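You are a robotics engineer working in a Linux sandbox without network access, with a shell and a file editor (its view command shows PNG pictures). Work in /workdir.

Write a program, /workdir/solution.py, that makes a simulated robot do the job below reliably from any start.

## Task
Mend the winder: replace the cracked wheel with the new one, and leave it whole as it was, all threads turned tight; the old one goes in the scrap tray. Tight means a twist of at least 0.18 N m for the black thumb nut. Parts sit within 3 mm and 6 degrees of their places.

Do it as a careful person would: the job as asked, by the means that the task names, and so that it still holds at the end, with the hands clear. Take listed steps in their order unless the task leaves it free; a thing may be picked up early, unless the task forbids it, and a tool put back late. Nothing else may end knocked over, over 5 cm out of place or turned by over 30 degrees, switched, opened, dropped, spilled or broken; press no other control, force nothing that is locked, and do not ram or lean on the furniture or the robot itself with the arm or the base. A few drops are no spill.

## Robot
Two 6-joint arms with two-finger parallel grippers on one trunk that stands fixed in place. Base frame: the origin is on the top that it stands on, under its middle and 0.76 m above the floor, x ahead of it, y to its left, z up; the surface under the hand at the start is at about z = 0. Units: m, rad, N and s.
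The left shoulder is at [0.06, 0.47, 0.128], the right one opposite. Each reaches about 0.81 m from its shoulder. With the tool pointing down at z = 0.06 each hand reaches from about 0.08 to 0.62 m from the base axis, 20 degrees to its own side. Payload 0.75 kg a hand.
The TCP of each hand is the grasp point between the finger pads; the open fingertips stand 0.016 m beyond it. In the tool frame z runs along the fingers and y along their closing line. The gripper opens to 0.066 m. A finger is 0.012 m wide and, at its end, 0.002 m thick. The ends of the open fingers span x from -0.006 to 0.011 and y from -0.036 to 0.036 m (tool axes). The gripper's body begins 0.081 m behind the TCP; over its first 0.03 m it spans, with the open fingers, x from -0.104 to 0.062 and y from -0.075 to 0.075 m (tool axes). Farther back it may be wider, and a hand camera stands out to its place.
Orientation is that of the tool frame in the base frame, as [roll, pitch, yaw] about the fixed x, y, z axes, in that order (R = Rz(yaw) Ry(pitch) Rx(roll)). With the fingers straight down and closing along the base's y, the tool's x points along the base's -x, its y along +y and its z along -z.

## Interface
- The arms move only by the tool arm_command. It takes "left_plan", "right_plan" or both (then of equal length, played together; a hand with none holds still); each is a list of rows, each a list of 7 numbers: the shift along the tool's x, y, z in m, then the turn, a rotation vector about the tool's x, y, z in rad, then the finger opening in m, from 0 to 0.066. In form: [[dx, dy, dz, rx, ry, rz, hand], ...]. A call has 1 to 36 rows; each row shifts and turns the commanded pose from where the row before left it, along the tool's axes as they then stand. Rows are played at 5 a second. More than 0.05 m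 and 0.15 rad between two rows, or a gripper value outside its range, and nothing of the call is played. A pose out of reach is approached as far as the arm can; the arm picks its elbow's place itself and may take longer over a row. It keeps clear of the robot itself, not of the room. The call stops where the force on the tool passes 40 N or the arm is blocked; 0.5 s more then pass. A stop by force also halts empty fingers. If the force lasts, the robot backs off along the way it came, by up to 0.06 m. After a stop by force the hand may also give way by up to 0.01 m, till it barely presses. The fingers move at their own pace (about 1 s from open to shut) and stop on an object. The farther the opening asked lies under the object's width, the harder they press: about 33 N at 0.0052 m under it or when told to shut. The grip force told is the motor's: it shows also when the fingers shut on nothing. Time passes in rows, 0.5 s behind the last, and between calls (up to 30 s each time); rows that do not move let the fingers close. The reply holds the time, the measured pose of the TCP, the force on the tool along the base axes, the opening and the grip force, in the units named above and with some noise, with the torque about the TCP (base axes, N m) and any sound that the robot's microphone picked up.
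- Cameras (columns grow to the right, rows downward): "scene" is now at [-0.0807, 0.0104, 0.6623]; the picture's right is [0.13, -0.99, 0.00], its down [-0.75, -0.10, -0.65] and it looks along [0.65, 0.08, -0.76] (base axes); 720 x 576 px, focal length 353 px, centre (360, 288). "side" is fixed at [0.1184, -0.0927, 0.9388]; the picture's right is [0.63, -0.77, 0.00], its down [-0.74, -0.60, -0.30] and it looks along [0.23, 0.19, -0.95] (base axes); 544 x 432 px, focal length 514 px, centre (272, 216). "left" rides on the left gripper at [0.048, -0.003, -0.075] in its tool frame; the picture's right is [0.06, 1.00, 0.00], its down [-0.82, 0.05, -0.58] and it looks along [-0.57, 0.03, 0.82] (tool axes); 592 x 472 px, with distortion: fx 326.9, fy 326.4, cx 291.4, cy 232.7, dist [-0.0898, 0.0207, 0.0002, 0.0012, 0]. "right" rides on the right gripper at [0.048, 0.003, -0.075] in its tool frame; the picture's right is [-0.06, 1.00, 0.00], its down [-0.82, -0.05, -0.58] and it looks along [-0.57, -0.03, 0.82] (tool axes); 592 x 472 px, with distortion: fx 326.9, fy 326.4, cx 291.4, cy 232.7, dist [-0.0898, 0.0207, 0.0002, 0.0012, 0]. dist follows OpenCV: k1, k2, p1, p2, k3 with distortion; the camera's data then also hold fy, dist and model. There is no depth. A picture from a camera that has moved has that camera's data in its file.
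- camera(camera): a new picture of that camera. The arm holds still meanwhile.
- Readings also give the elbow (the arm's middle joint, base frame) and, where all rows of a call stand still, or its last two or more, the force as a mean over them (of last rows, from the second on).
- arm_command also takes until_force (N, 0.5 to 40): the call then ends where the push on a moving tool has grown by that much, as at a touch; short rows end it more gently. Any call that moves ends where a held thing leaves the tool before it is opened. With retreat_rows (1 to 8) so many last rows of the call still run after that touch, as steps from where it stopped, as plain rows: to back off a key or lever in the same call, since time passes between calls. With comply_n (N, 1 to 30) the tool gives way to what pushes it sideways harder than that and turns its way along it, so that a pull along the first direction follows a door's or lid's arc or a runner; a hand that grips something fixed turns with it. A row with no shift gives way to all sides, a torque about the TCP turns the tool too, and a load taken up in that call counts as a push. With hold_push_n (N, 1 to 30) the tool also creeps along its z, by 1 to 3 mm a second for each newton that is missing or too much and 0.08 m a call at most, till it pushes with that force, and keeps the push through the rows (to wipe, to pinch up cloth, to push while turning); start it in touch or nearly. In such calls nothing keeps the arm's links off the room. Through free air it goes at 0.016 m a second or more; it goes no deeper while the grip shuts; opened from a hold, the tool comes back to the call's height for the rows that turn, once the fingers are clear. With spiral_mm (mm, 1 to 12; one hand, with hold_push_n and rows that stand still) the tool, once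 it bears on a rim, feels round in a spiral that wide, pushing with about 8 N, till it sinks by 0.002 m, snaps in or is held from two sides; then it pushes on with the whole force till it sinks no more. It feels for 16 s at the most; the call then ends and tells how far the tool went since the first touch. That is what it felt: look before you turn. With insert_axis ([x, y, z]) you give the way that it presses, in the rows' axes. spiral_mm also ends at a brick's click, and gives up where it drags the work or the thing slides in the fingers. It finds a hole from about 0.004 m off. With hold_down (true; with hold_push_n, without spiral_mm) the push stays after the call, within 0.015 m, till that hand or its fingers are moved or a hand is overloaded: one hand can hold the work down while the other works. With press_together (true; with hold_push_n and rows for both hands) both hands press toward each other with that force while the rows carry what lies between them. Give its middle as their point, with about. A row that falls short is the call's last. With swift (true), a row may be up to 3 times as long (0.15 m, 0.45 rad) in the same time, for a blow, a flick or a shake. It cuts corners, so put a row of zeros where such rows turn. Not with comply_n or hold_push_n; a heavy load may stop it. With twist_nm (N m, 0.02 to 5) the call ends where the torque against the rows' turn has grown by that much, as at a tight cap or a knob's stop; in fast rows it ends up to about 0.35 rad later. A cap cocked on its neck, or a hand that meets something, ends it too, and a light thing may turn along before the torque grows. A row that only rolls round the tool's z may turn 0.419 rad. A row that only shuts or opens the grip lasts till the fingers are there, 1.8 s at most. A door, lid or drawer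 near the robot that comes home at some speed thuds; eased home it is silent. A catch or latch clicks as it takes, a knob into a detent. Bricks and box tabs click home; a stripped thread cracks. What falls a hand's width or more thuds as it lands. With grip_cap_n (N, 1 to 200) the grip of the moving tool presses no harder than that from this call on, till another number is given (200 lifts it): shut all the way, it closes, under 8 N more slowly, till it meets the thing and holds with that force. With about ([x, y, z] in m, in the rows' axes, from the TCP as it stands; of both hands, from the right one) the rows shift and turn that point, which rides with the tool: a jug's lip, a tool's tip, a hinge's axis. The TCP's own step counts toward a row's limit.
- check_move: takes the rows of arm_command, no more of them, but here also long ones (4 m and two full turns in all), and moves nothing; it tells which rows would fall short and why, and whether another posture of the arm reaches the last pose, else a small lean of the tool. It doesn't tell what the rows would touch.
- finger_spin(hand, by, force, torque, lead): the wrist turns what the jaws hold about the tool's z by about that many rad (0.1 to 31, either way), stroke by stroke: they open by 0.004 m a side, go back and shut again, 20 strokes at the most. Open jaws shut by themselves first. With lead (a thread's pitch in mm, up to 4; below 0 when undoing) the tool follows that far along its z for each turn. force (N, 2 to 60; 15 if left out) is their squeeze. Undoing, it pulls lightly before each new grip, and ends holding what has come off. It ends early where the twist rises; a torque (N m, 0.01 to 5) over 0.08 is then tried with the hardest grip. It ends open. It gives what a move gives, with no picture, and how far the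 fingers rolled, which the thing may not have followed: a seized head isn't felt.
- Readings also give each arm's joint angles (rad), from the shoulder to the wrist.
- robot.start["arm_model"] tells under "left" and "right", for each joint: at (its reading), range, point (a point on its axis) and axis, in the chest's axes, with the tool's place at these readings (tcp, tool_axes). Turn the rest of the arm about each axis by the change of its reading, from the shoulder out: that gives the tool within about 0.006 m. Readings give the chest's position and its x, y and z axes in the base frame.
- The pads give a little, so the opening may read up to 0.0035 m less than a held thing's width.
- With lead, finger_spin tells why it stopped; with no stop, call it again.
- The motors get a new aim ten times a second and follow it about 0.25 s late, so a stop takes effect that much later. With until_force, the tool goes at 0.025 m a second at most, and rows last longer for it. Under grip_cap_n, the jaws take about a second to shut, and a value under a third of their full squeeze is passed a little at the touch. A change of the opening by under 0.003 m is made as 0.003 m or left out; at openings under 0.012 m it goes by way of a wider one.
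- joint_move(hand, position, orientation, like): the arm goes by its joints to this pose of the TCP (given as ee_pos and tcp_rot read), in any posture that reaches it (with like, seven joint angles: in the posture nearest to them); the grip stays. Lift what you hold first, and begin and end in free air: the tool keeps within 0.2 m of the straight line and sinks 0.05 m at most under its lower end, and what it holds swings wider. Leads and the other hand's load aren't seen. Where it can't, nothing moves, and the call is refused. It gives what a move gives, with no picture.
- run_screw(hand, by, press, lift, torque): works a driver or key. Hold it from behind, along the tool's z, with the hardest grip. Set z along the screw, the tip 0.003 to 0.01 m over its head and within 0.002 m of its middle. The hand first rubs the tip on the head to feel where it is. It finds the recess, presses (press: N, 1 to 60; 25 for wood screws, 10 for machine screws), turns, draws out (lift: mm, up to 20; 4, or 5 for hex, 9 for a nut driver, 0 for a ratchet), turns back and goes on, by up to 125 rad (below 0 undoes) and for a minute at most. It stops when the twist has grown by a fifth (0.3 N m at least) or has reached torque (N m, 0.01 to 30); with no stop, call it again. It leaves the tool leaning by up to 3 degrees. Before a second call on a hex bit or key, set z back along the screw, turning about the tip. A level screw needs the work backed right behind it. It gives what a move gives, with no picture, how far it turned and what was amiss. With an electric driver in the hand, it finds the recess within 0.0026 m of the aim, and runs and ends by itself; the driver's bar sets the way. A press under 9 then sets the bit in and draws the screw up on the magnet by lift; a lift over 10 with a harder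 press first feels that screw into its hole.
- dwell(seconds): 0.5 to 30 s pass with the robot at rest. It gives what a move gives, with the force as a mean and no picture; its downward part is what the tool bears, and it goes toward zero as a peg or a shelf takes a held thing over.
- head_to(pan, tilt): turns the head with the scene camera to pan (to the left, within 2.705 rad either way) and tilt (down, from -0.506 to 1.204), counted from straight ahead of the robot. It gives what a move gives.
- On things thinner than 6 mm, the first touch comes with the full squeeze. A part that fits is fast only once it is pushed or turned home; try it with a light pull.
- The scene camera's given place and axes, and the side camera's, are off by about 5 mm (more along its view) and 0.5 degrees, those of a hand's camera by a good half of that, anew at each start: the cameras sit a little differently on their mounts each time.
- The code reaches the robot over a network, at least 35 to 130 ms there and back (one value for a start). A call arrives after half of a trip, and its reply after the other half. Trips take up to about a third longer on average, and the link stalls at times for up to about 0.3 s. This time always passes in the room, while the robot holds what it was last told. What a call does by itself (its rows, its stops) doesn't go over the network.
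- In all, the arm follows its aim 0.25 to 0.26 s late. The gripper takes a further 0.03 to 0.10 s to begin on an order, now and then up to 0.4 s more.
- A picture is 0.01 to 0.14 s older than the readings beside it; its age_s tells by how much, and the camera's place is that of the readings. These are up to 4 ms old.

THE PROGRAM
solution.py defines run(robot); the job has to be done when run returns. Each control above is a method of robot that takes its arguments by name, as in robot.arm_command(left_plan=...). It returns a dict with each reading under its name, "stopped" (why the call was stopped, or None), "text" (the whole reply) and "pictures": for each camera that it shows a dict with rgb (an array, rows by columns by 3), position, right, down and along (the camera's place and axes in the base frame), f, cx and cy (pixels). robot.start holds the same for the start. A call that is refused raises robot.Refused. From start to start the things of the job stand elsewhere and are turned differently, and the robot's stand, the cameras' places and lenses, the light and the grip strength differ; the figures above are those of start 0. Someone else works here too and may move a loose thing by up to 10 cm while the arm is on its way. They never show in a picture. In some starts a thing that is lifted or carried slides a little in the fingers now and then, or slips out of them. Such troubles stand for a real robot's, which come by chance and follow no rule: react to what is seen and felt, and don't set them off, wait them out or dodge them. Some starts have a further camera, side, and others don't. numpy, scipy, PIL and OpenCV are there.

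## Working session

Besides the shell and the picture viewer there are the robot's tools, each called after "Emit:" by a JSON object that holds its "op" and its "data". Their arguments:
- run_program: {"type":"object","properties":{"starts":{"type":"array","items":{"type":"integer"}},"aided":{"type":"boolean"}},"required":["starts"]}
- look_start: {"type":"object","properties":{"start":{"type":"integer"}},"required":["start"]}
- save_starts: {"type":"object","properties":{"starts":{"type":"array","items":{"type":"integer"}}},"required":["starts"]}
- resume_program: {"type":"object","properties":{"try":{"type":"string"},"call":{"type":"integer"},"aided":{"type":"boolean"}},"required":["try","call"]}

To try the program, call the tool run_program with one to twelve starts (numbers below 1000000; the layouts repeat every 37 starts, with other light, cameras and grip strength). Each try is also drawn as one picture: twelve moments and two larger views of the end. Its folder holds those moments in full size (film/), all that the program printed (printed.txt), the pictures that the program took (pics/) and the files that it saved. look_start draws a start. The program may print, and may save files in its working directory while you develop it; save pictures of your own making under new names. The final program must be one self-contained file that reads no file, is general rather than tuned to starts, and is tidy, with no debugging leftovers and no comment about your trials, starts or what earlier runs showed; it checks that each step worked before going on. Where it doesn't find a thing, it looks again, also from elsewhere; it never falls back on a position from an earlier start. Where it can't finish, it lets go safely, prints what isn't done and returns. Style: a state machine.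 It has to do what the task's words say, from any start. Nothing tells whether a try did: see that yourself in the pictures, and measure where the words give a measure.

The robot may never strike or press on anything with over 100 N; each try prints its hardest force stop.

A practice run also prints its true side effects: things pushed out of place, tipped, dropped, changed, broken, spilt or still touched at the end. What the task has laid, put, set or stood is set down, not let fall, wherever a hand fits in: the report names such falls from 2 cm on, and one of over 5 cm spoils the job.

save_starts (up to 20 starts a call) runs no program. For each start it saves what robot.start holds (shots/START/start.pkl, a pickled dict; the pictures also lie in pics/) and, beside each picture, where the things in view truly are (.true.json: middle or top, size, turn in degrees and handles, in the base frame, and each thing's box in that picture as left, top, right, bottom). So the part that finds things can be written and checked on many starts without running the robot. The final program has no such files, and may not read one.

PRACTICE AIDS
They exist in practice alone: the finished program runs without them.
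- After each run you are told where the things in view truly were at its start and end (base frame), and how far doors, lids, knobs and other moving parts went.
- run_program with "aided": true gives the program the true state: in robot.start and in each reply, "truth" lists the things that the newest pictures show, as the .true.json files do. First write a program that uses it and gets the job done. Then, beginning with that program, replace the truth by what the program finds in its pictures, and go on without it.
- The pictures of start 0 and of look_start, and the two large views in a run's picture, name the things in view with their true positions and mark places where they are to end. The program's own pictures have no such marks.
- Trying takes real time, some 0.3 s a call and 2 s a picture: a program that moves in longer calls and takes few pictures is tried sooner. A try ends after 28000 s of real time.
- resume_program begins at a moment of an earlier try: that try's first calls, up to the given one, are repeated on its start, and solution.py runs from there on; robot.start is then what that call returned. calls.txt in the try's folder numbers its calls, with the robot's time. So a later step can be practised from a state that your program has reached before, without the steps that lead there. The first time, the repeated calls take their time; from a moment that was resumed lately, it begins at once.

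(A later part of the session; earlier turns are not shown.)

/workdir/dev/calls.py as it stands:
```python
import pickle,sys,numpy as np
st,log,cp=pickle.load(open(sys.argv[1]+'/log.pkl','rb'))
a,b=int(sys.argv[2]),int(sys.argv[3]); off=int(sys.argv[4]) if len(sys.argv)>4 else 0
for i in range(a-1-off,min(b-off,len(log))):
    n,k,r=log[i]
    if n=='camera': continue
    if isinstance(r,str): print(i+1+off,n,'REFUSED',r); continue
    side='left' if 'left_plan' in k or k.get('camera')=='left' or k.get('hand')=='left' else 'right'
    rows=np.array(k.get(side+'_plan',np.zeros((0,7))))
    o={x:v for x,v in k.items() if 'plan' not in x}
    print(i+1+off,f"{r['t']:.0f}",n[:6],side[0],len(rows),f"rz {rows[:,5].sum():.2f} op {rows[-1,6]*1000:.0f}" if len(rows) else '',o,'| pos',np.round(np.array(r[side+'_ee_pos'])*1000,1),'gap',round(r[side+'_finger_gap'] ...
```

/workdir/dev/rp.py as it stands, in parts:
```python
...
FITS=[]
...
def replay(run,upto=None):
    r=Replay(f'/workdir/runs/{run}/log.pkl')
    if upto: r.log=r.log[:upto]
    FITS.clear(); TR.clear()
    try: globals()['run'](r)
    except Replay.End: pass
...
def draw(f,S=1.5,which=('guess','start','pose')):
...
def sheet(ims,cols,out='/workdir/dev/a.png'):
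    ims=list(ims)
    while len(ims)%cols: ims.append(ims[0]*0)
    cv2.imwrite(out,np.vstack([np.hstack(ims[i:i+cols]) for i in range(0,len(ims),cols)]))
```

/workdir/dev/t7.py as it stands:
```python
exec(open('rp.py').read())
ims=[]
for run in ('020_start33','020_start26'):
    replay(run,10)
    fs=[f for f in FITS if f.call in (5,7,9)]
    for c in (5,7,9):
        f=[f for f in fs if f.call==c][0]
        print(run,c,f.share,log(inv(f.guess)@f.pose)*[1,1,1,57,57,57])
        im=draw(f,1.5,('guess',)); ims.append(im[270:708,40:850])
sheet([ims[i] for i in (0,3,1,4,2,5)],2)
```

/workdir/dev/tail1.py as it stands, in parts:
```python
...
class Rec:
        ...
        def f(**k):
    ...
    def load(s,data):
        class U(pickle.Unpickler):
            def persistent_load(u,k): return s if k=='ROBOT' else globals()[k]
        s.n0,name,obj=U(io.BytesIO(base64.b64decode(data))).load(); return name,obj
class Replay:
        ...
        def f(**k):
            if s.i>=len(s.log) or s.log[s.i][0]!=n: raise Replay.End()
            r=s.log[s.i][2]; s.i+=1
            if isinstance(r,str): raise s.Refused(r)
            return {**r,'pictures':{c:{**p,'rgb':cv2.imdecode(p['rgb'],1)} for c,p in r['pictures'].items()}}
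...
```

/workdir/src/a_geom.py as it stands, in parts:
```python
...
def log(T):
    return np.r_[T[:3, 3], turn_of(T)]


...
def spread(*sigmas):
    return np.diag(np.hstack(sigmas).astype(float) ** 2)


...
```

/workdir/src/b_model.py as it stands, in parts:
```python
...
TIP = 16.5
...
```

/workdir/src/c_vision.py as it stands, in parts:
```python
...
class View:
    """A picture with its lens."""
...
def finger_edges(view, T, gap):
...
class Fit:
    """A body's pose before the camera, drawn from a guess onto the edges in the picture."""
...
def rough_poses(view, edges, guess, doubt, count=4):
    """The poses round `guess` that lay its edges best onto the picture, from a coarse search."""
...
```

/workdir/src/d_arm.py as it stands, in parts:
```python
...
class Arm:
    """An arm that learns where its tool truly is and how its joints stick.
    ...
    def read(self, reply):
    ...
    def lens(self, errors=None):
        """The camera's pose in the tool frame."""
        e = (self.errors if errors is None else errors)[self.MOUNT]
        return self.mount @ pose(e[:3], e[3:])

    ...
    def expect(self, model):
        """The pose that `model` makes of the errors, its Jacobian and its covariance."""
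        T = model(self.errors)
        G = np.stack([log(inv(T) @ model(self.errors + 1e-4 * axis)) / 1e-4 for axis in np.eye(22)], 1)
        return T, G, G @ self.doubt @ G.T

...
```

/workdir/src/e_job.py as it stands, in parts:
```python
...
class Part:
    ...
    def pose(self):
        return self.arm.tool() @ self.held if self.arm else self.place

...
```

View /workdir/dev/a.png

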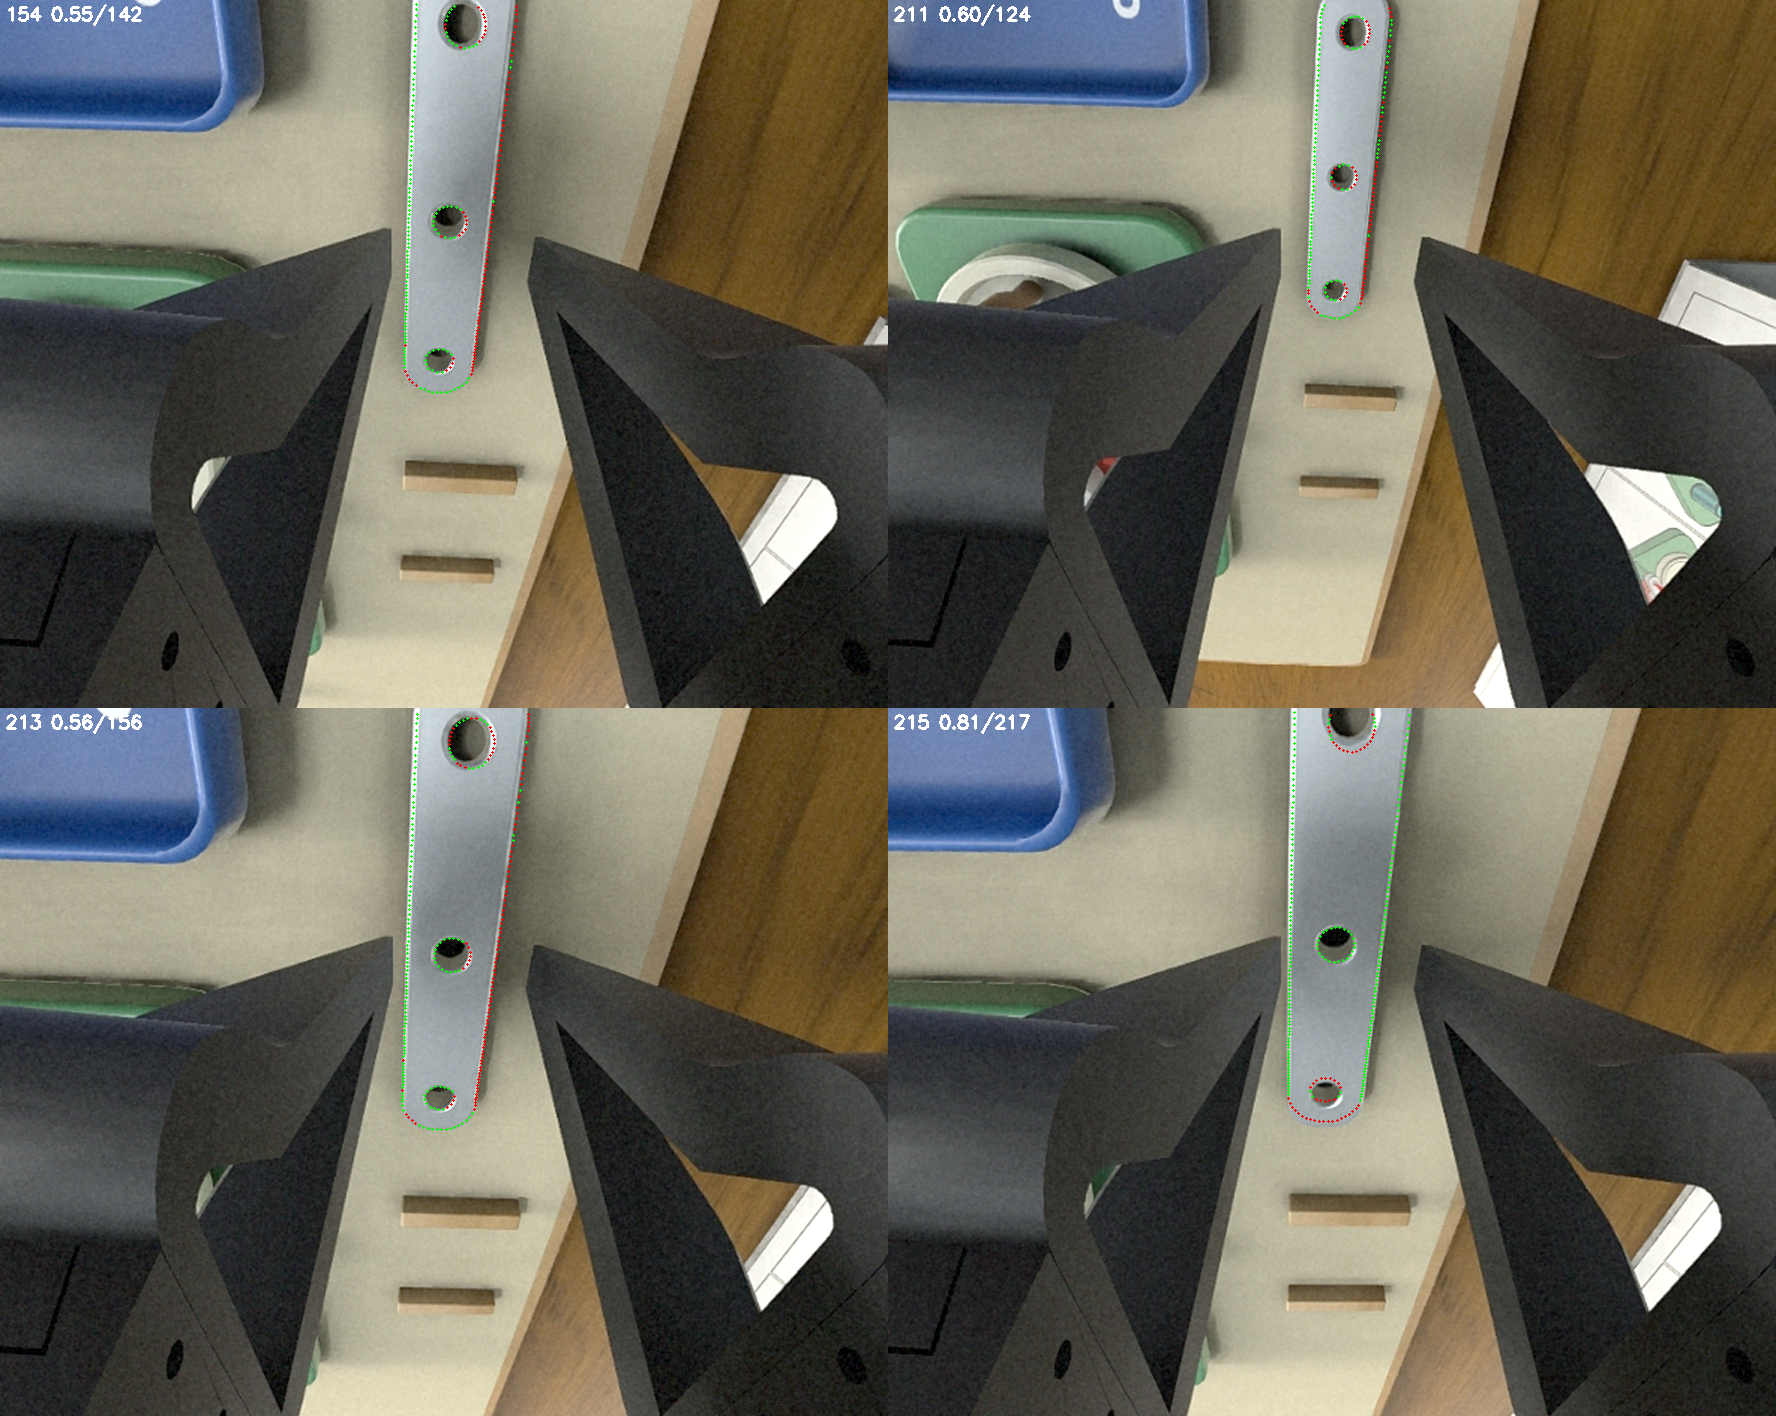

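```bash
cd /workdir/dev; sed -i 's/for run in/for rn in/; s/replay(run,/replay(rn,/; s/print(run,/print(rn,/' t7.py; python3 t7.py
```

```text
020_start33 5 0.8214285714285714 [ 2.9  4.4 -6.1  0.2  0.  -0.7]
020_start33 7 0.8214285714285714 [ 0.  -0.  -0.2  0.   0.  -0.1]
020_start33 9 0.6666666666666666 [ 0.1 -0.1 -0.1 -0.   0.  -0.1]
020_start26 5 0.5357142857142857 [ 1.7  2.7 -3.6 -0.1 -0.  -0. ]
020_start26 7 0.44047619047619047 [ 0.   0.  -0.1 -0.  -0.  -0. ]
020_start26 9 0.5357142857142857 [-0. -0. -0. -0.  0. -0.]
```

View /workdir/dev/a.png

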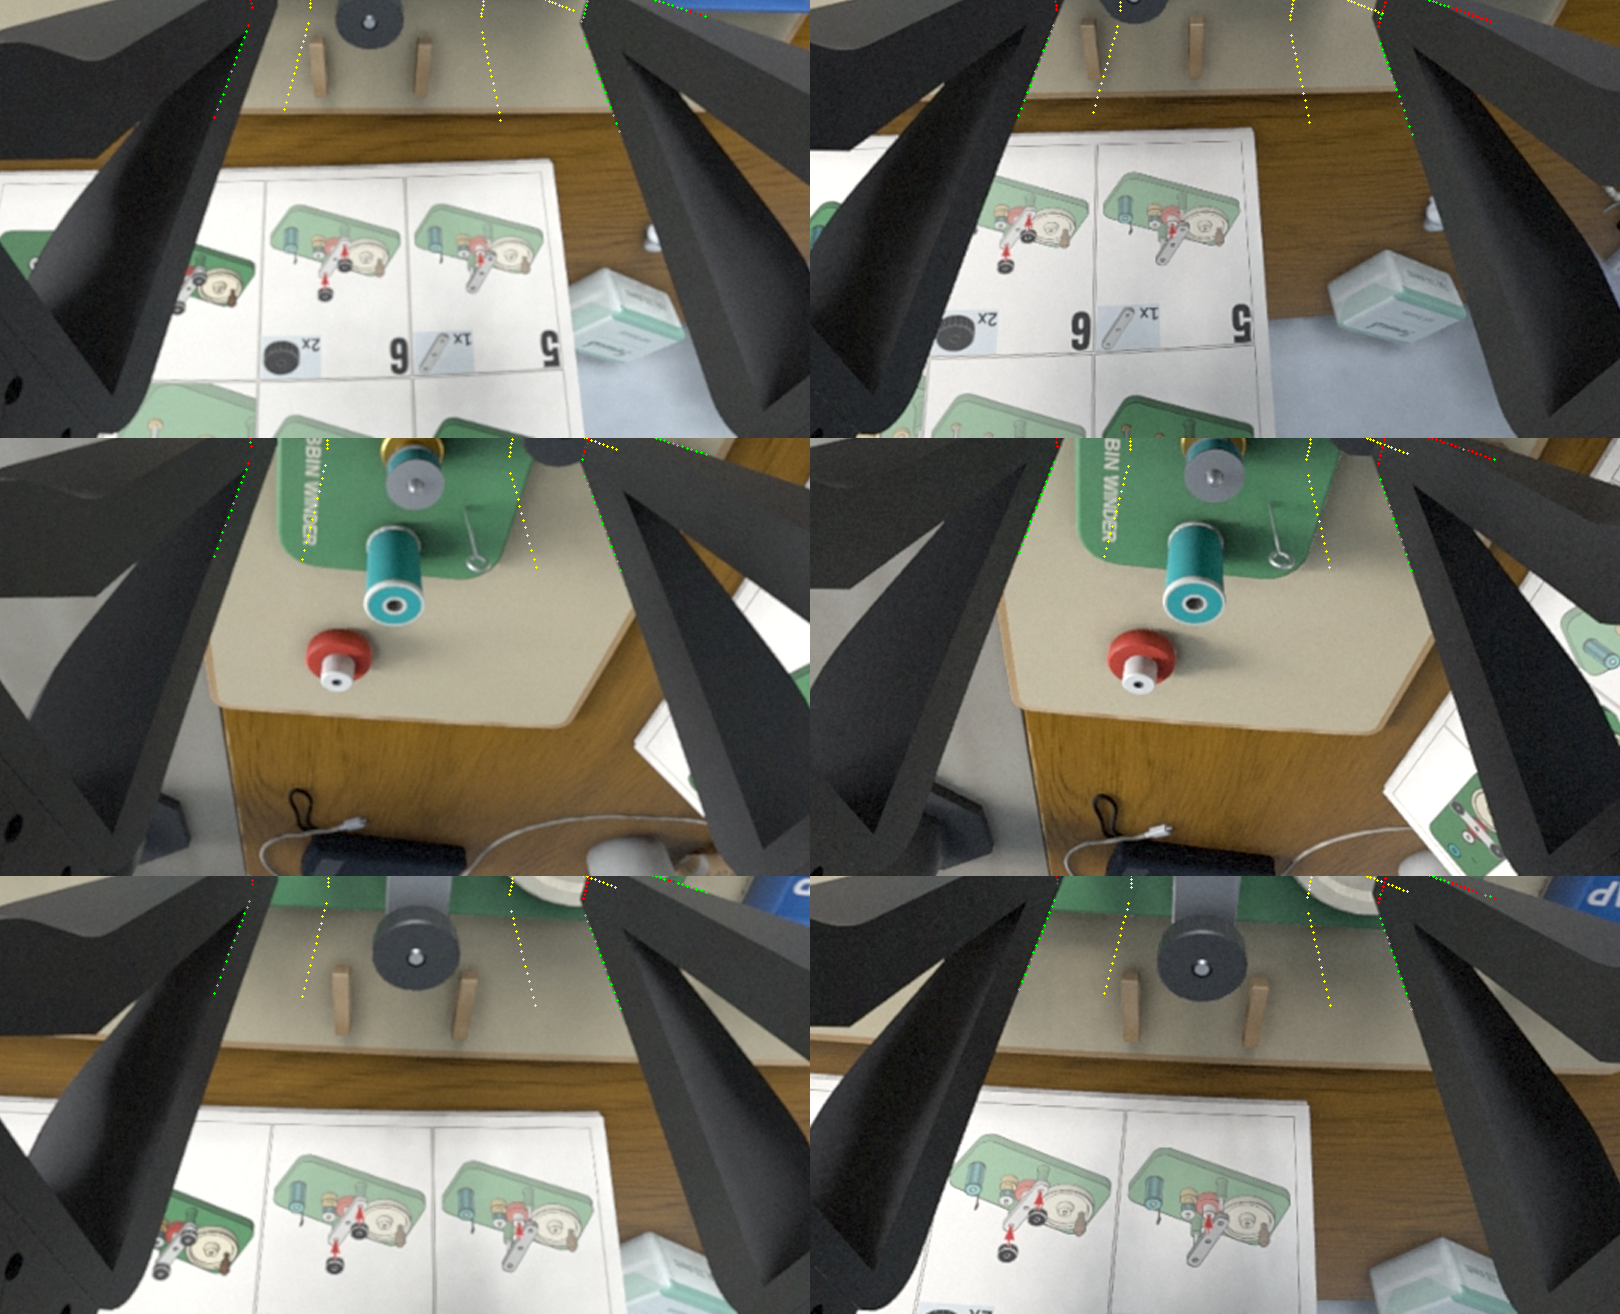

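```bash
cd /workdir/dev; cat > t13.py <<'E'
import glob,pickle,sys
exec(''.join(open(f'/workdir/src/{f}.py').read() for f in ('a_geom','b_model','c_vision','d_arm')))
np.set_printoptions(precision=1,suppress=True,linewidth=200)
class Rb: pass
def fitf(view,T,S,gap,multi):
    starts=rough_poses(view,finger_edges(view,T,gap),T,S) if multi else [T]
    fs=[Fit(view,lambda T:finger_edges(view,T,gap),T,S,(10,6,4,2.5) if multi else (20,8,4,2.5),s) for s in starts]
    return max(fs,key=lambda f:f.count)
for rn in sorted(glob.glob('/workdir/runs/0[12][890]_*')):
    if '/010' in rn: continue
    st,lg,cp=pickle.load(open(rn+'/log.pkl','rb'))
    rb=Rb(); rb.start=st
    for side in ('left','right'):
        arm=Arm(rb,side)
        pics=[(st['pictures'][side],st[side+'_finger_gap'])]+[({**r['pictures'][side],'rgb':cv2.imdecode(r['pictures'][side]['rgb'],1)},r[side+'_finger_gap']) for n,k,r in lg if n=='camera' and k['camera']==side][:3]
        if len(pics)<4: continue
        T,G,S=arm.expect(lambda e:inv(arm.lens(e))); S+=spread([0.1]*3,[0.001]*3)
        vs=[View(p) for p,g in pics]; gap=pics[1][1]*1000
        m=View(pics[0][0]); m.rgb=np.max([v.rgb for v in vs[1:]],0)
        fm=fitf(m,T,S,gap,True)
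        old=fitf(vs[1],T,S,gap,False); sing=[fitf(v,T,S,g*1000,True) for v,(p,g) in zip(vs,pics)]
        d=lambda f:(inv(f.pose@pose((0,0,TIP)))@fm.pose@pose((0,0,TIP)))[:3,3]
        print(rn[-11:],side[0],'max %.2f'%fm.share,(inv(T@pose((0,0,TIP)))@fm.pose@pose((0,0,TIP)))[:3,3],'| old %.2f %.1f'%(old.share,norm(d(old))),'| single',' '.join('%.2f/%.1f'%(f.share,norm(d(f))) for f in sing))
E
python3 t13.py
```

```text
Traceback (most recent call last):
  File "/workdir/dev/t13.py", line 15, in <module>
    pics=[(st['pictures'][side],st[side+'_finger_gap'])]+[({**r['pictures'][side],'rgb':cv2.imdecode(r['pictures'][side]['rgb'],1)},r[side+'_finger_gap']) for n,k,r in lg if n=='camera' and k['camera']==side][:3]
                                                                                                                                    ~^^^^^^^^^^^^^^^^^^^^
KeyError: 'left_finger_gap'
```

```bash
cd /workdir/dev; sed -i "s/,r\[side+'_finger_gap'\]) for n,k,r in lg if n=='camera' and k\['camera'\]==side\]/,lg[i-1][2][side+'_finger_gap']) for i,(n,k,r) in enumerate(lg) if n=='camera' and k['camera']==side]/" t13.py; python3 t13.py
```

```text
/018_start1 l max 1.00 [-1.1  2.  -3.3] | old 1.00 0.0 | single 0.89/0.2 1.00/0.0 0.96/0.1 0.99/0.1
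/018_start1 r max 1.00 [ 1.1  1.3 -3.6] | old 1.00 0.0 | single 0.95/0.0 1.00/0.0 0.88/0.1 0.93/0.0
018_start10 l max 1.00 [-0.1 -0.5 -0.1] | old 0.90 0.0 | single 0.76/0.1 0.51/5.6 0.94/0.1 0.82/0.0
018_start10 r max 1.00 [-1.3 -1.6 -1.7] | old 0.95 0.2 | single 0.93/0.1 0.95/0.2 1.00/0.0 0.85/0.1
018_start12 l max 1.00 [-2.1  1.1 -0.3] | old 0.96 0.0 | single 0.88/0.0 0.96/0.0 0.95/0.1 0.88/0.0
018_start12 r max 1.00 [ 0.1 -1.5  0.6] | old 0.87 0.1 | single 0.90/0.0 0.87/0.1 1.00/0.0 0.89/0.1
018_start13 l max 1.00 [-2.8  1.4 -2.1] | old 1.00 0.0 | single 0.88/0.1 1.00/0.0 1.00/0.1 0.98/0.0
018_start13 r max 1.00 [-4.9  2.6  0. ] | old 0.90 0.1 | single 0.83/0.0 0.90/0.1 1.00/0.0 0.96/0.1
/018_start3 l max 1.00 [ 0.4 -1.3 -1.9] | old 0.90 0.0 | single 0.79/0.1 0.90/0.0 0.83/0.0 0.85/0.0
/018_start3 r max 0.99 [-0.4  1.3  1.9] | old 0.96 0.0 | single 0.98/0.1 0.96/0.0 0.95/0.0 0.86/0.1
/018_start7 l max 0.99 [ 0.4 -0.1 -1.7] | old 0.45 5.0 | single 0.77/0.0 0.85/0.0 0.87/0.1 0.95/0.0
/018_start7 r max 1.00 [ 0.9 -2.8  2.3] | old 0.94 0.1 | single 0.76/0.0 0.94/0.1 0.88/0.0 0.85/0.0
/018_start8 l max 1.00 [-4.6  2.2  3.7] | old 0.89 0.0 | single 0.98/0.1 0.62/11.7 0.90/0.3 0.76/0.0
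/018_start8 r max 1.00 [ 4.8 -1.9 -0.1] | old 0.94 0.2 | single 0.56/5.6 0.94/0.2 0.88/0.0 0.83/0.2
/018_start9 l max 1.00 [ 1.2 -0.8 -1. ] | old 0.94 0.0 | single 0.95/0.0 0.95/0.0 0.90/0.1 0.99/0.0
/018_start9 r max 1.00 [-0.8  3.2 -3. ] | old 1.00 0.0 | single 0.99/0.1 1.00/0.0 1.00/0.0 1.00/0.0
019_start14 l max 1.00 [ 1.1  1.  -2.3] | old 0.98 0.0 | single 1.00/0.0 0.98/0.0 0.94/0.0 0.99/0.1
019_start14 r max 1.00 [-0.   1.2  6.9] | old 0.96 0.0 | single 1.00/0.1 0.96/0.0 0.88/0.0 1.00/0.0
019_start15 l max 1.00 [ 0.7  3.7 -1.7] | old 0.90 0.0 | single 0.75/0.2 0.90/0.0 0.96/0.0 0.99/0.0
019_start15 r max 1.00 [ 2.5 -0.5 -1.3] | old 0.93 0.1 | single 0.93/0.0 0.93/0.1 1.00/0.0 0.99/0.1
019_start16 l max 1.00 [-2.1 -1.1  2.4] | old 0.99 0.0 | single 0.95/0.0 0.99/0.0 0.90/0.0 0.99/0.0
019_start16 r max 1.00 [2.4 2.2 2. ] | old 0.99 0.0 | single 0.90/0.2 0.99/0.0 0.96/0.1 0.90/0.1
019_start17 l max 1.00 [ 4.7 -1.1 -5.5] | old 0.82 0.1 | single 0.74/1.5 0.58/7.8 0.92/0.1 0.80/0.1
019_start17 r max 1.00 [ 4.   0.3 -4.4] | old 0.94 0.1 | single 0.79/0.0 0.94/0.1 0.94/0.0 0.87/0.0
019_start18 l max 0.99 [-0.2  0.7 -1.6] | old 0.49 5.1 | single 0.51/12.0 0.49/5.2 0.86/0.2 0.77/0.1
019_start18 r max 1.00 [ 3.7  3.8 -2.1] | old 0.98 0.2 | single 0.93/0.2 0.98/0.2 0.93/0.1 0.82/0.2
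019_start19 l max 1.00 [-2.2 -1.7  1.4] | old 0.92 0.1 | single 0.64/3.0 0.92/0.1 0.94/0.2 0.85/0.1
019_start19 r max 1.00 [-0.6 -1.5 -0.9] | old 0.99 0.2 | single 0.46/5.5 1.00/0.2 0.94/0.1 0.82/0.0
019_start20 l max 1.00 [-3.  -2.1  3.6] | old 0.87 0.1 | single 0.80/0.0 0.87/0.1 0.88/0.2 0.83/0.1
019_start20 r max 1.00 [-0.2 -4.1 -1.4] | old 1.00 0.0 | single 0.76/0.1 1.00/0.0 0.95/0.0 0.92/0.1
019_start21 l max 1.00 [-0.9 -0.8 -2.2] | old 0.86 0.0 | single 0.73/0.0 0.86/0.0 0.92/0.1 0.83/0.0
019_start21 r max 0.99 [ 3.9  2.9 -0.7] | old 0.95 0.1 | single 0.46/10.7 0.95/0.1 0.88/0.0 0.79/0.0
019_start23 l max 1.00 [-2.9 -0.4 -0.7] | old 0.94 0.0 | single 0.86/0.0 0.94/0.0 1.00/0.0 0.87/0.0
019_start23 r max 1.00 [ 1.  -1.1  1.6] | old 0.92 0.1 | single 0.76/0.0 0.92/0.1 0.94/0.0 1.00/0.1
019_start24 l max 1.00 [ 3.7  3.8 -1.2] | old 0.96 0.0 | single 0.57/5.1 0.96/0.0 0.99/0.0 1.00/0.0
019_start24 r max 1.00 [ 2.1 -1.7 -1.2] | old 1.00 0.1 | single 0.56/4.7 1.00/0.1 0.98/0.0 1.00/0.0
020_start24 l max 1.00 [ 3.7  3.8 -1.2] | old 0.95 0.0 | single 0.57/5.2 0.95/0.0 1.00/0.0 0.94/0.0
020_start24 r max 1.00 [ 2.2 -1.7 -1.2] | old 1.00 0.2 | single 0.56/4.7 1.00/0.2 0.99/0.0 1.00/0.0
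020_start25 l max 0.99 [-1.1  1.5  0. ] | old 0.92 0.0 | single 0.63/3.6 0.92/0.0 0.86/0.1 0.85/0.0
020_start25 r max 1.00 [ 0.6  1.7 -4.9] | old 0.92 0.0 | single 0.62/7.3 0.92/0.0 0.98/0.0 0.87/0.0
020_start26 l max 1.00 [2.6 2.8 1.3] | old 0.54 5.0 | single 0.55/11.2 0.82/0.0 0.90/0.0 0.87/0.0
020_start27 l max 1.00 [0.9 2.3 1.6] | old 0.79 0.0 | single 0.68/4.7 0.79/0.0 0.94/0.0 0.83/0.1
020_start27 r max 1.00 [-2.5 -1.8  0.9] | old 0.86 0.1 | single 0.79/0.0 0.86/0.1 1.00/0.0 0.83/0.1
020_start28 l max 1.00 [-2.  -1.1  1.9] | old 0.87 0.0 | single 0.90/0.0 0.87/0.0 0.90/0.1 0.77/0.1
020_start28 r max 0.99 [0.4 1.5 1.9] | old 0.98 0.1 | single 0.76/0.1 0.98/0.1 0.96/0.0 0.64/13.5
020_start29 l max 1.00 [-1.3  0.6 -1.3] | old 0.90 0.1 | single 0.76/0.2 0.90/0.1 0.83/0.4 0.82/0.1
020_start29 r max 1.00 [ 0.6 -1.7  2.4] | old 1.00 0.1 | single 0.88/0.1 1.00/0.1 0.95/0.0 0.87/0.0
020_start30 l max 1.00 [ 5.  -3.4 -6.3] | old 0.81 0.1 | single 0.49/6.3 0.81/0.1 0.87/0.0 0.87/0.0
020_start30 r max 1.00 [0.6 3.2 0.5] | old 1.00 0.1 | single 0.80/0.2 1.00/0.1 1.00/0.0 0.85/0.1
020_start31 l max 1.00 [ 1.1  1.1 -4.9] | old 0.99 0.0 | single 0.93/0.0 0.99/0.0 0.93/0.1 0.99/0.0
020_start31 r max 1.00 [-2.8 -1.4  0.9] | old 0.98 0.0 | single 0.99/0.1 0.98/0.0 0.92/0.0 0.99/0.0
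020_start32 l max 0.99 [ 1.6 -0.7 -3.3] | old 0.93 0.0 | single 1.00/0.0 0.93/0.0 0.86/0.0 0.79/0.0
020_start32 r max 1.00 [-3.5  2.9  4.6] | old 0.93 0.1 | single 0.57/16.6 0.93/0.1 0.92/0.1 0.81/0.0
020_start33 l max 1.00 [0.5 7.5 2.1] | old 0.82 9.1 | single 0.80/0.1 0.94/0.0 0.90/0.0 0.83/0.0
020_start34 l max 1.00 [-3.9  0.2 -0.1] | old 0.99 0.0 | single 0.89/0.0 1.00/0.0 1.00/0.0 0.79/0.0
020_start34 r max 1.00 [-0.6 -0.4  3.1] | old 1.00 0.1 | single 0.63/0.1 1.00/0.1 0.89/0.0 0.94/0.1
020_start35 l max 0.98 [ 1.9  0.3 -2.4] | old 0.80 0.0 | single 0.90/0.1 0.80/0.0 0.86/0.1 0.82/0.0
020_start35 r max 1.00 [-1.1 -4.9  1. ] | old 0.88 0.1 | single 0.77/0.1 0.88/0.1 0.96/0.0 0.89/0.1
```

```bash
cd /workdir; sed -n '/===== screw_nuts/,$p' runs/020_start28/trace.txt | head -22 | cut -c1-185; echo; grep -m1 -B3 -A3 "sight: far nut" runs/020_start32/trace.txt | cut -c1-185;  sed -n '/===== screw_nuts/,$p' runs/020_start32/trace.txt | head -36 | cut -c1-185
```

```text
 225   439 ===== screw_nuts
 225   439 rest right
 226   446 approach left far nut
 228   450  look 0.94/83 jump [-0.  -0.  -0.4] tip [ 77.3 122.9  83.9] yaw 1.57 tilt 0.7 gap 35.7
 228   450  sight: far nut True 0.73/45 [ 78.  122.4   7.8]/1.57 from [ 79.3 121.5   8. ]/1.57
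 230   452  look 1.00/50 jump [0. 0. 0.] tip [ 77.  124.2  27.3] yaw 1.57 tilt 0.4 gap 35.7
 230   452  sight: far nut False 0.11/10 [ 78.  122.4   7.8]/1.57 from [ 78.  122.4   7.8]/1.57
 230   452  candidates: far nut ['[ 62.  152.4   9. ]/-0.00']
 230   452  sight: far nut False 0.47/18 [ 78.  122.4   7.8]/1.57 from [ 62.  152.4   9. ]/-0.00
 230   452  TROUBLE in approach the far nut is not where it was
 230   452 ===== recover
 230   452 ===== survey
 230   452 rest left
 232   460 rest right
 234   462 overview: 0.98/189 [306.7   0.8   2.8]/-0.00
 234   462 candidates: far nut ['[394. -14.   9.]/-0.00', '[124. 166.   9.]/-0.00', '[-326.  400.    9.]/-0.00']
 234   462 ===== screw_nuts
 234   462 calibrate right
 236   469  look 0.89/75 0.88/330 0.88/330 0.88/330 0.88/330 jump [0.2 1.7 1.7] tip [ -9.6 -15.8 153.7] yaw -0.01 tilt 0.6 gap 65.9
 238   473  look 0.92/77 0.95/244 0.95/244 0.95/244 0.95/244 jump [-0.8  0.1  0.1] tip [ -8.   -9.8 118.7] yaw 1.50 tilt 0.9 gap 65.9
 240   478  look 0.82/69 0.97/349 0.97/349 0.97/349 0.97/349 jump [-0.2 -0.2 -0.4] tip [  1.2   0.7 107.1] yaw -0.00 tilt 0.4 gap 65.9
 240   478 approach right far nut

  69   153  sink: to 9.0 at [-80.  128.6   8.2]
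  69   153  let_go far nut
  73   158  look 1.00/36 jump [0.1 0.2 0.1] tip [-79.1 128.7  43.4] yaw 1.57 tilt 1.0 gap 35.9
  73   158  sight: far nut True 0.80/65 [-79.7 128.6   8.5]/1.57 from [-80.  128.6   8.2]/1.57
  73   158 unscrew left near nut
  73   158  approach left near nut
  77   171   look 0.93/340 jump [ 0.3 -0.2  0.1] tip [-41.2   0.   87.3] yaw -3.14 tilt 0.3 gap 35.9
 228   463 ===== screw_nuts
 228   463 rest right
 229   468 approach left far nut
 231   472  look 1.00/33 jump [-0.2 -0.2 -0.1] tip [-81.4 131.4  83. ] yaw 1.57 tilt 0.9 gap 35.5
 231   472  sight: far nut True 0.68/45 [-79.4 128.5   8.5]/1.57 from [-79.7 128.6   8.5]/1.57
 233   475  look 1.00/18 jump [0. 0. 0.] tip [-80.6 130.4  28.4] yaw 1.57 tilt 0.4 gap 35.5
 233   475  sight: far nut True 0.82/75 [-79.2 128.5   8.3]/1.57 from [-79.4 128.5   8.5]/1.57
 234   476  line_up: 1 calls miss [0.5 0.1] h 13.8
 235   476  look 1.00/28 jump [0. 0. 0.] tip [-77.9 126.9  26.7] yaw 1.57 tilt 2.0 gap 35.5
 235   476  sight: far nut True 0.82/74 [-79.2 128.6   8.3]/1.57 from [-79.2 128.5   8.3]/1.57
 236   479  sink: to 12.8 at [-79.2 129.7  13.9]
 237   480 close: tip [-79.  129.8  13.8] yaw 1.57 tilt 0.4 gap 25.0 roll -2.67 M 0.01
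 237   480 carry_off left far nut
 239   485  look 1.00/63 1.00/65 0.95/52 jump [-0.2 -0.1 -0. ] tip [-78.7 128.7  93.5] yaw 1.57 tilt 0.5 gap 25.0 held [-0.6  0.1  1.1] [-0.4 -0.  -0. ]
 239   485 slip_on far nut
 241   489  look 0.73/48 0.98/59 0.92/325 jump [-0.2 -0.1 -0.3] tip [40.7 -3.  93.3] yaw 0.00 tilt 0.4 gap 25.0 held [-4.6  0.4  7.5] [-0.2 14.  -0. ]
 244   493  look 0.95/57 0.95/56 0.92/273 jump [-0.3 -0.4 -0. ] tip [34.3 -0.4 90.4] yaw -0.00 tilt 13.8 gap 25.0 held [-4.7  0.4  7.8] [-0.2 14.1 -0. ]
 248   501  line_up: 4 calls miss [0.2 0.6] h 6.3
 249   503  sink: to 73.0 at [40.8 -1.3 70.7]
 250   508  rub: 3 at [41.5 -0.6 66.5]
 251   509 sink: to 66.0 at [41.2 -0.5 66.5]
 251   509 let_go far nut
 253   511 screw_down left far nut
 256   516  line_up: 1 calls miss [0.4 0.1] h 3.1
 257   518  sink: to 70.0 at [40.4 -0.1 69.1]
 258   524  TROUBLE in close the fingers did not close on the far nut
 258   524 ===== recover
 259   526 ===== survey
 259   526 rest left
 261   533 rest right
 263   535 overview: 0.95/186 [319.3   7.5   2.3]/-0.01
 263   535 ===== screw_nuts
 263   535 calibrate left
 265   542  look 0.74/62 0.75/293 0.75/293 0.75/293 0.40/145 jump [-1.4  4.2  0.9] tip [-13.9  20.  151. ] yaw 0.00 tilt 0.6 gap 65.5
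 267   546  look 1.00/84 0.92/286 0.92/286 0.92/286 0.92/286 jump [ 0.  -0.   0.4] tip [ -9.8  11.9 122.2] yaw -1.49 tilt 0.5 gap 65.5
 269   551  look 0.80/67 0.88/329 0.88/329 0.88/329 0.88/329 jump [-0.3 -0.1 -0.5] tip [ -0.1  -1.7 107.9] yaw 0.01 tilt 0.3 gap 65.5
```

```bash
cd /workdir; python3 - <<'E'
import cv2,glob,numpy as np
ims=[]
for r in ('020_start28','020_start32'):
    f=sorted(glob.glob(f'runs/{r}/pics/*_scene.png'))[-1]
    im=cv2.imread(f)[150:450,150:650].astype(float); im=np.clip(255*(im/np.percentile(im,99.5))**0.7,0,255).astype(np.uint8)
    ims.append(cv2.resize(im,None,fx=1.7,fy=1.7,interpolation=cv2.INTER_CUBIC))
cv2.imwrite('dev/a.png',np.hstack(ims))
E
```

```text
(no output)
```

View /workdir/dev/a.png

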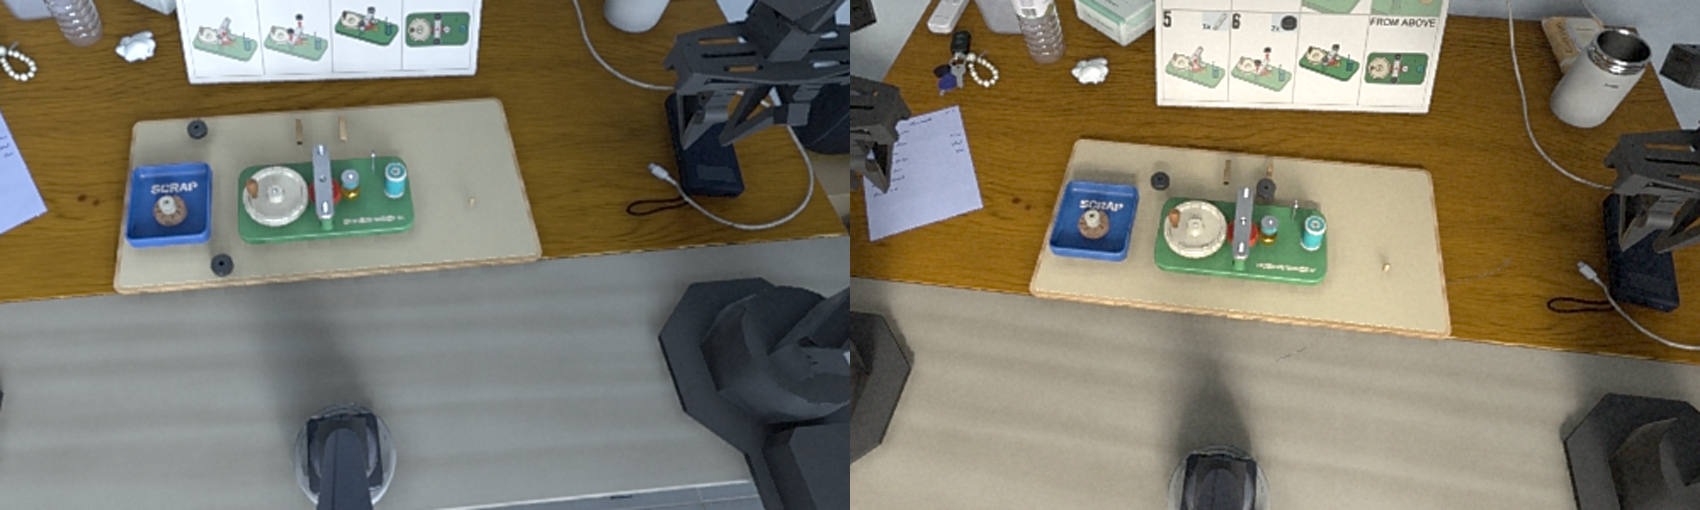

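```bash
cd /workdir/dev; cat > t7.py <<'E'
exec(open('rp.py').read())
replay('020_start32',275)
ims=[]
for c in (239,241,244):
    fs=[f for f in FITS if f.call==c]
    im=draw(fs[1],3,()); ims.append(im[330:1000,560:1230])
sheet(ims,3)
E
python3 t7.py; python3 calls.py ../runs/020_start32 239 259 | cut -c1-150
```

```text
Setback in screw_nuts: the fingers did not close on the far nut.
240 489 arm_co l 17 rz 1.58 op 0 {} | pos [358.2   5.9 110.3] gap 25.0 F 33.5 M 0.0 roll 1.011 
242 491 arm_co l 6 rz -0.00 op 0 {} | pos [348.2   9.5  99.1] gap 25.0 F 33.1 M -0.02 roll 1.127 
243 493 arm_co l 5 rz -0.01 op 0 {} | pos [348.6   9.5 104.8] gap 25.0 F 32.8 M 0.05 roll 1.134 
245 495 arm_co l 7 rz -0.01 op 0 {} | pos [347.9   9.6 103.9] gap 25.0 F 33.0 M -0.01 roll 1.143 
246 497 arm_co l 7 rz 0.00 op 0 {} | pos [349.9  10.1 104.4] gap 25.0 F 32.7 M 0.02 roll 1.145 
247 499 arm_co l 7 rz -0.00 op 0 {} | pos [349.2  10.3 104.3] gap 25.0 F 33.1 M 0.0 roll 1.145 
248 501 arm_co l 7 rz -0.00 op 0 {} | pos [349.6   8.6 104.8] gap 25.0 F 32.9 M 0.02 roll 1.141 
249 503 arm_co l 6 rz 0.01 op 0 {} | pos [349.5   8.1  96.3] gap 25.0 F 33.2 M 0.02 roll 1.141 
250 508 arm_co l 18 rz 0.00 op 0 {} | pos [350.2   8.7  92.3] gap 25.0 F 32.7 M -0.02 roll 1.141 
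251 509 arm_co l 4 rz -0.00 op 0 {} | pos [350.    8.7  92.2] gap 25.0 F 32.8 M 0.0 roll 1.141 
252 510 arm_co l 1 rz -0.00 op 0 {} | pos [349.6   9.1  92.3] gap 25.0 F 33.0 M 0.02 roll 1.141 
253 511 arm_co l 3 rz 0.00 op 36 {} | pos [349.8   8.5  91.8] gap 35.9 F 0.1 M 0.01 roll 1.141 
254 513 arm_co l 4 rz 0.00 op 42 {} | pos [349.5   8.6  89.9] gap 41.7 F 0.1 M 0.03 roll 1.141 
255 515 arm_co l 5 rz -1.65 op 42 {} | pos [349.8   8.9  91.6] gap 41.7 F 0.0 M 0.05 roll 2.786 
256 516 arm_co l 5 rz 0.02 op 42 {} | pos [358.2   8.4  89.7] gap 41.7 F 0.1 M -0.02 roll 2.655 
257 518 arm_co l 5 rz -0.00 op 42 {} | pos [357.9   8.6  85.9] gap 41.7 F 0.2 M 0.0 roll 2.655 
258 524 arm_co l 3 rz 0.00 op 0 {} | pos [352.3   6.   86.1] gap 18.7 F 32.3 M 0.01 roll 2.655 
259 526 arm_co l 3 rz 0.00 op 28 {} | pos [352.1   6.   86.1] gap 27.7 F 0.1 M 0.03 roll 2.655 
```

View /workdir/dev/a.png

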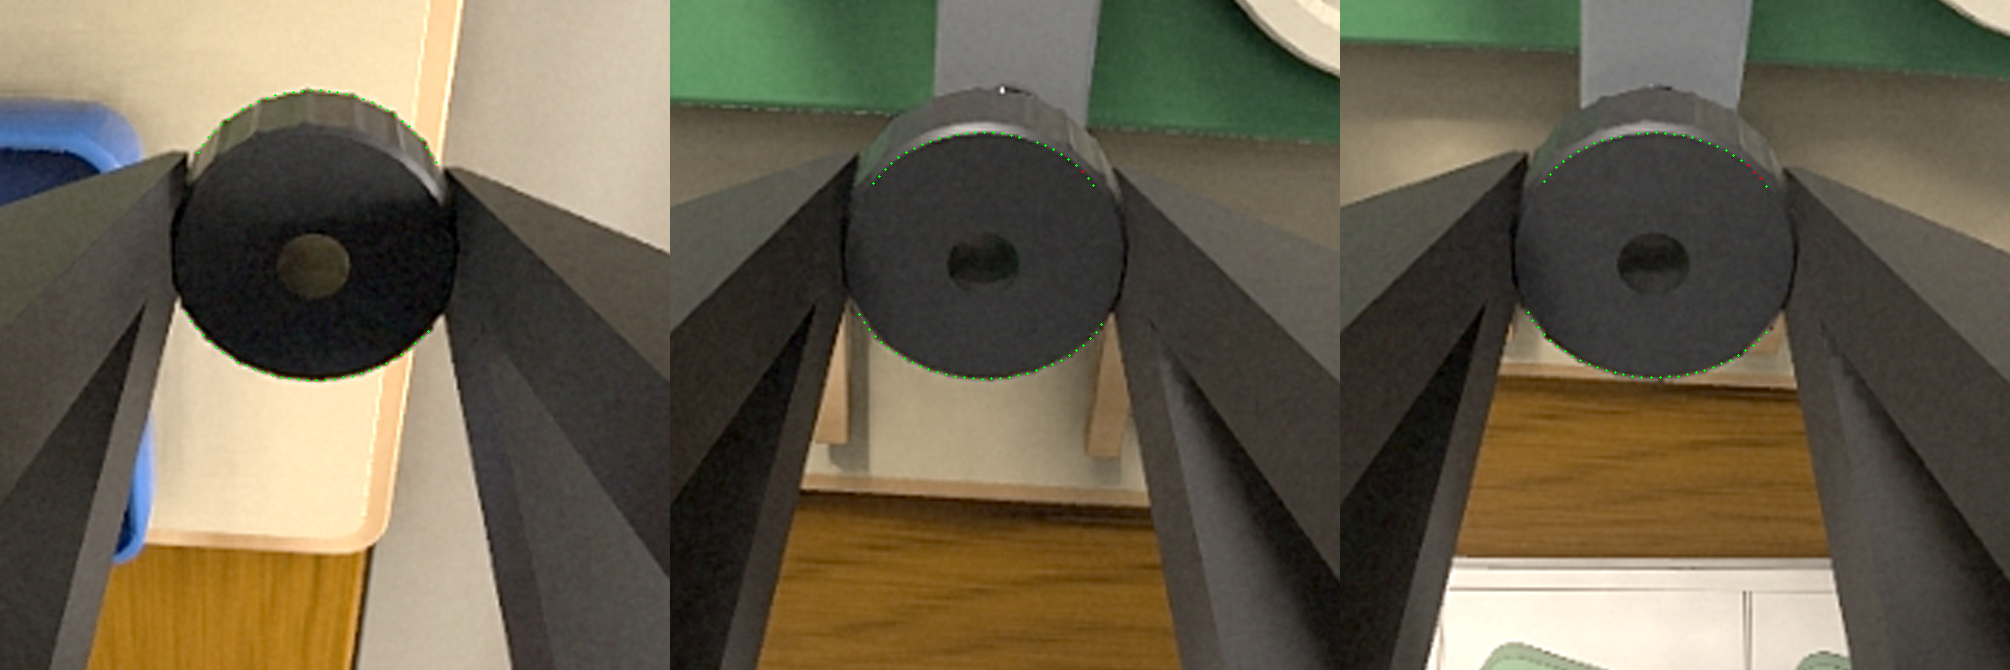

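```bash
cd /workdir; grep -h held runs/018_start8/trace.txt | sed 's/jump.*gap/gap/' | cut -c1-140; echo; for r in runs/0{18,19,20}_*; do grep held $r/trace.txt | sed 's/jump.*gap/gap/' | python3 -c "
import sys,re
for l in sys.stdin:
    m=re.findall(r'\[([^\]]*)\]',l)
    if len(m)>=2:
        a=[float(x) for x in m[-2].split()]; b=[float(x) for x in m[-1].split()]
        if abs(b[1])>3.5 or abs(a[2])>5.5 or abs(a[0])>5: print('$r'[5:],l.strip()[:120])
"; done | head -30
python3 - <<'E'
import cv2,glob,numpy as np
fs=sorted(glob.glob('runs/020_start32/pics/*_left.png'))[-12:-6]
ims=[]
for f in fs:
    im=cv2.imread(f).astype(float); ims.append(np.clip(255*(im/np.percentile(im,99.5))**0.6,0,255).astype(np.uint8))
cv2.imwrite('dev/a.png',np.vstack([np.hstack(ims[:3]),np.hstack(ims[3:])])); print(fs)
E
```

```text
  58   132   look 0.98/53 1.00/56 0.97/168 gap 25.1 held [-3.1  0.   4.3] [-0.2 -0.7 -0. ]
  61   138  look 1.00/56 1.00/56 0.00/0 gap 24.7 held [-3.7  0.1  4.6] [-0.2 -0.6 -0. ]
 113   252   look 0.98/52 0.98/51 0.91/171 gap 24.7 held [-3.   0.2  3.7] [-0.9 -1.2 -0. ]
 116   258  look 1.00/55 1.00/56 0.94/47 gap 24.7 held [-3.3  0.2  4.1] [-0.9 -1.1 -0. ]
 134   286  look 0.73/195 0.72/194 0.85/314 gap 19.4 held [ 0.2  0.1 -1. ] [-0.3  0.3 -0.1]
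 137   293  look 0.77/206 0.76/206 0.66/75 0.44/52 0.66/79 0.43/50 0.66/79 gap 19.4 held [-0.2 -0.  -0.3] [-0.3 -0.1 -0. ]
 154   319  look 0.82/92 0.89/101 0.99/225 gap 16.7 held [ 0.1  0.  -2.7] [-0.4 -0.6 -0. ]
 156   324 look 0.94/105 0.94/108 0.73/141 gap 16.7 held [ 0.1  0.  -2.5] [-0.3 -0.8 -0. ]
 158   327  look 0.94/105 0.94/108 0.59/48 gap 16.7 held [ 0.2  0.  -2.6] [-0.2 -1.  -0. ]
 183   374  look 0.95/132 0.96/134 0.00/0 gap 16.7 held [-0.2 -0.4  1.3] [ 0.7 -0.8 -0. ]
 185   380   look 0.94/135 0.94/136 0.77/160 gap 16.7 held [ 0.4 -0.1  5.2] [ 0.7 -0.7  0. ]
 187   382   look 0.92/132 0.92/132 0.72/156 gap 16.7 held [ 0.3 -0.   5.5] [ 0.6 -0.6 -0. ]
 207   414  look 0.78/201 0.77/199 0.88/113 gap 19.4 held [ 0.5 -0.   0.1] [-0.1 -0.3  0.2]
 208   417   !! arm_command stopped in row 9 (right hand): the held thing left the tool; the commanded pose is now the measured one ['stoppe
 208   417   TROUBLE in slip_on the right arm was stopped: stopped in row 9 (right hand): the held thing left the tool; the commanded pose i

018_start7 68   153  look 0.97/62 0.97/62 0.00/0 gap 24.5 held [-1.8  0.2  6.5] [-0.6 -1.5 -0. ]
019_start14 213   432  look 0.37/51 0.99/133 0.00/0 gap 16.6 held [1.  0.2 9.2] [0.1 0.4 0. ]
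019_start14 216   439   look 0.96/131 0.99/135 0.94/198 gap 16.6 held [1.2 0.3 8.9] [0.  0.4 0. ]
019_start14 220   444   look 0.96/132 0.99/136 0.93/197 gap 16.6 held [1.2 0.3 8.9] [-0.   0.4  0. ]
020_start32 241   489  look 0.73/48 0.98/59 0.92/325 gap 25.0 held [-4.6  0.4  7.5] [-0.2 14.  -0. ]
020_start32 244   493  look 0.95/57 0.95/56 0.92/273 gap 25.0 held [-4.7  0.4  7.8] [-0.2 14.1 -0. ]
['runs/020_start32/pics/335_left.png', 'runs/020_start32/pics/337_left.png', 'runs/020_start32/pics/339_left.png', 'runs/020_start32/pics/341_left.png', 'runs/020_start32/pics/344_left.png', 'runs/020_start32/pics/349_left.png']
```

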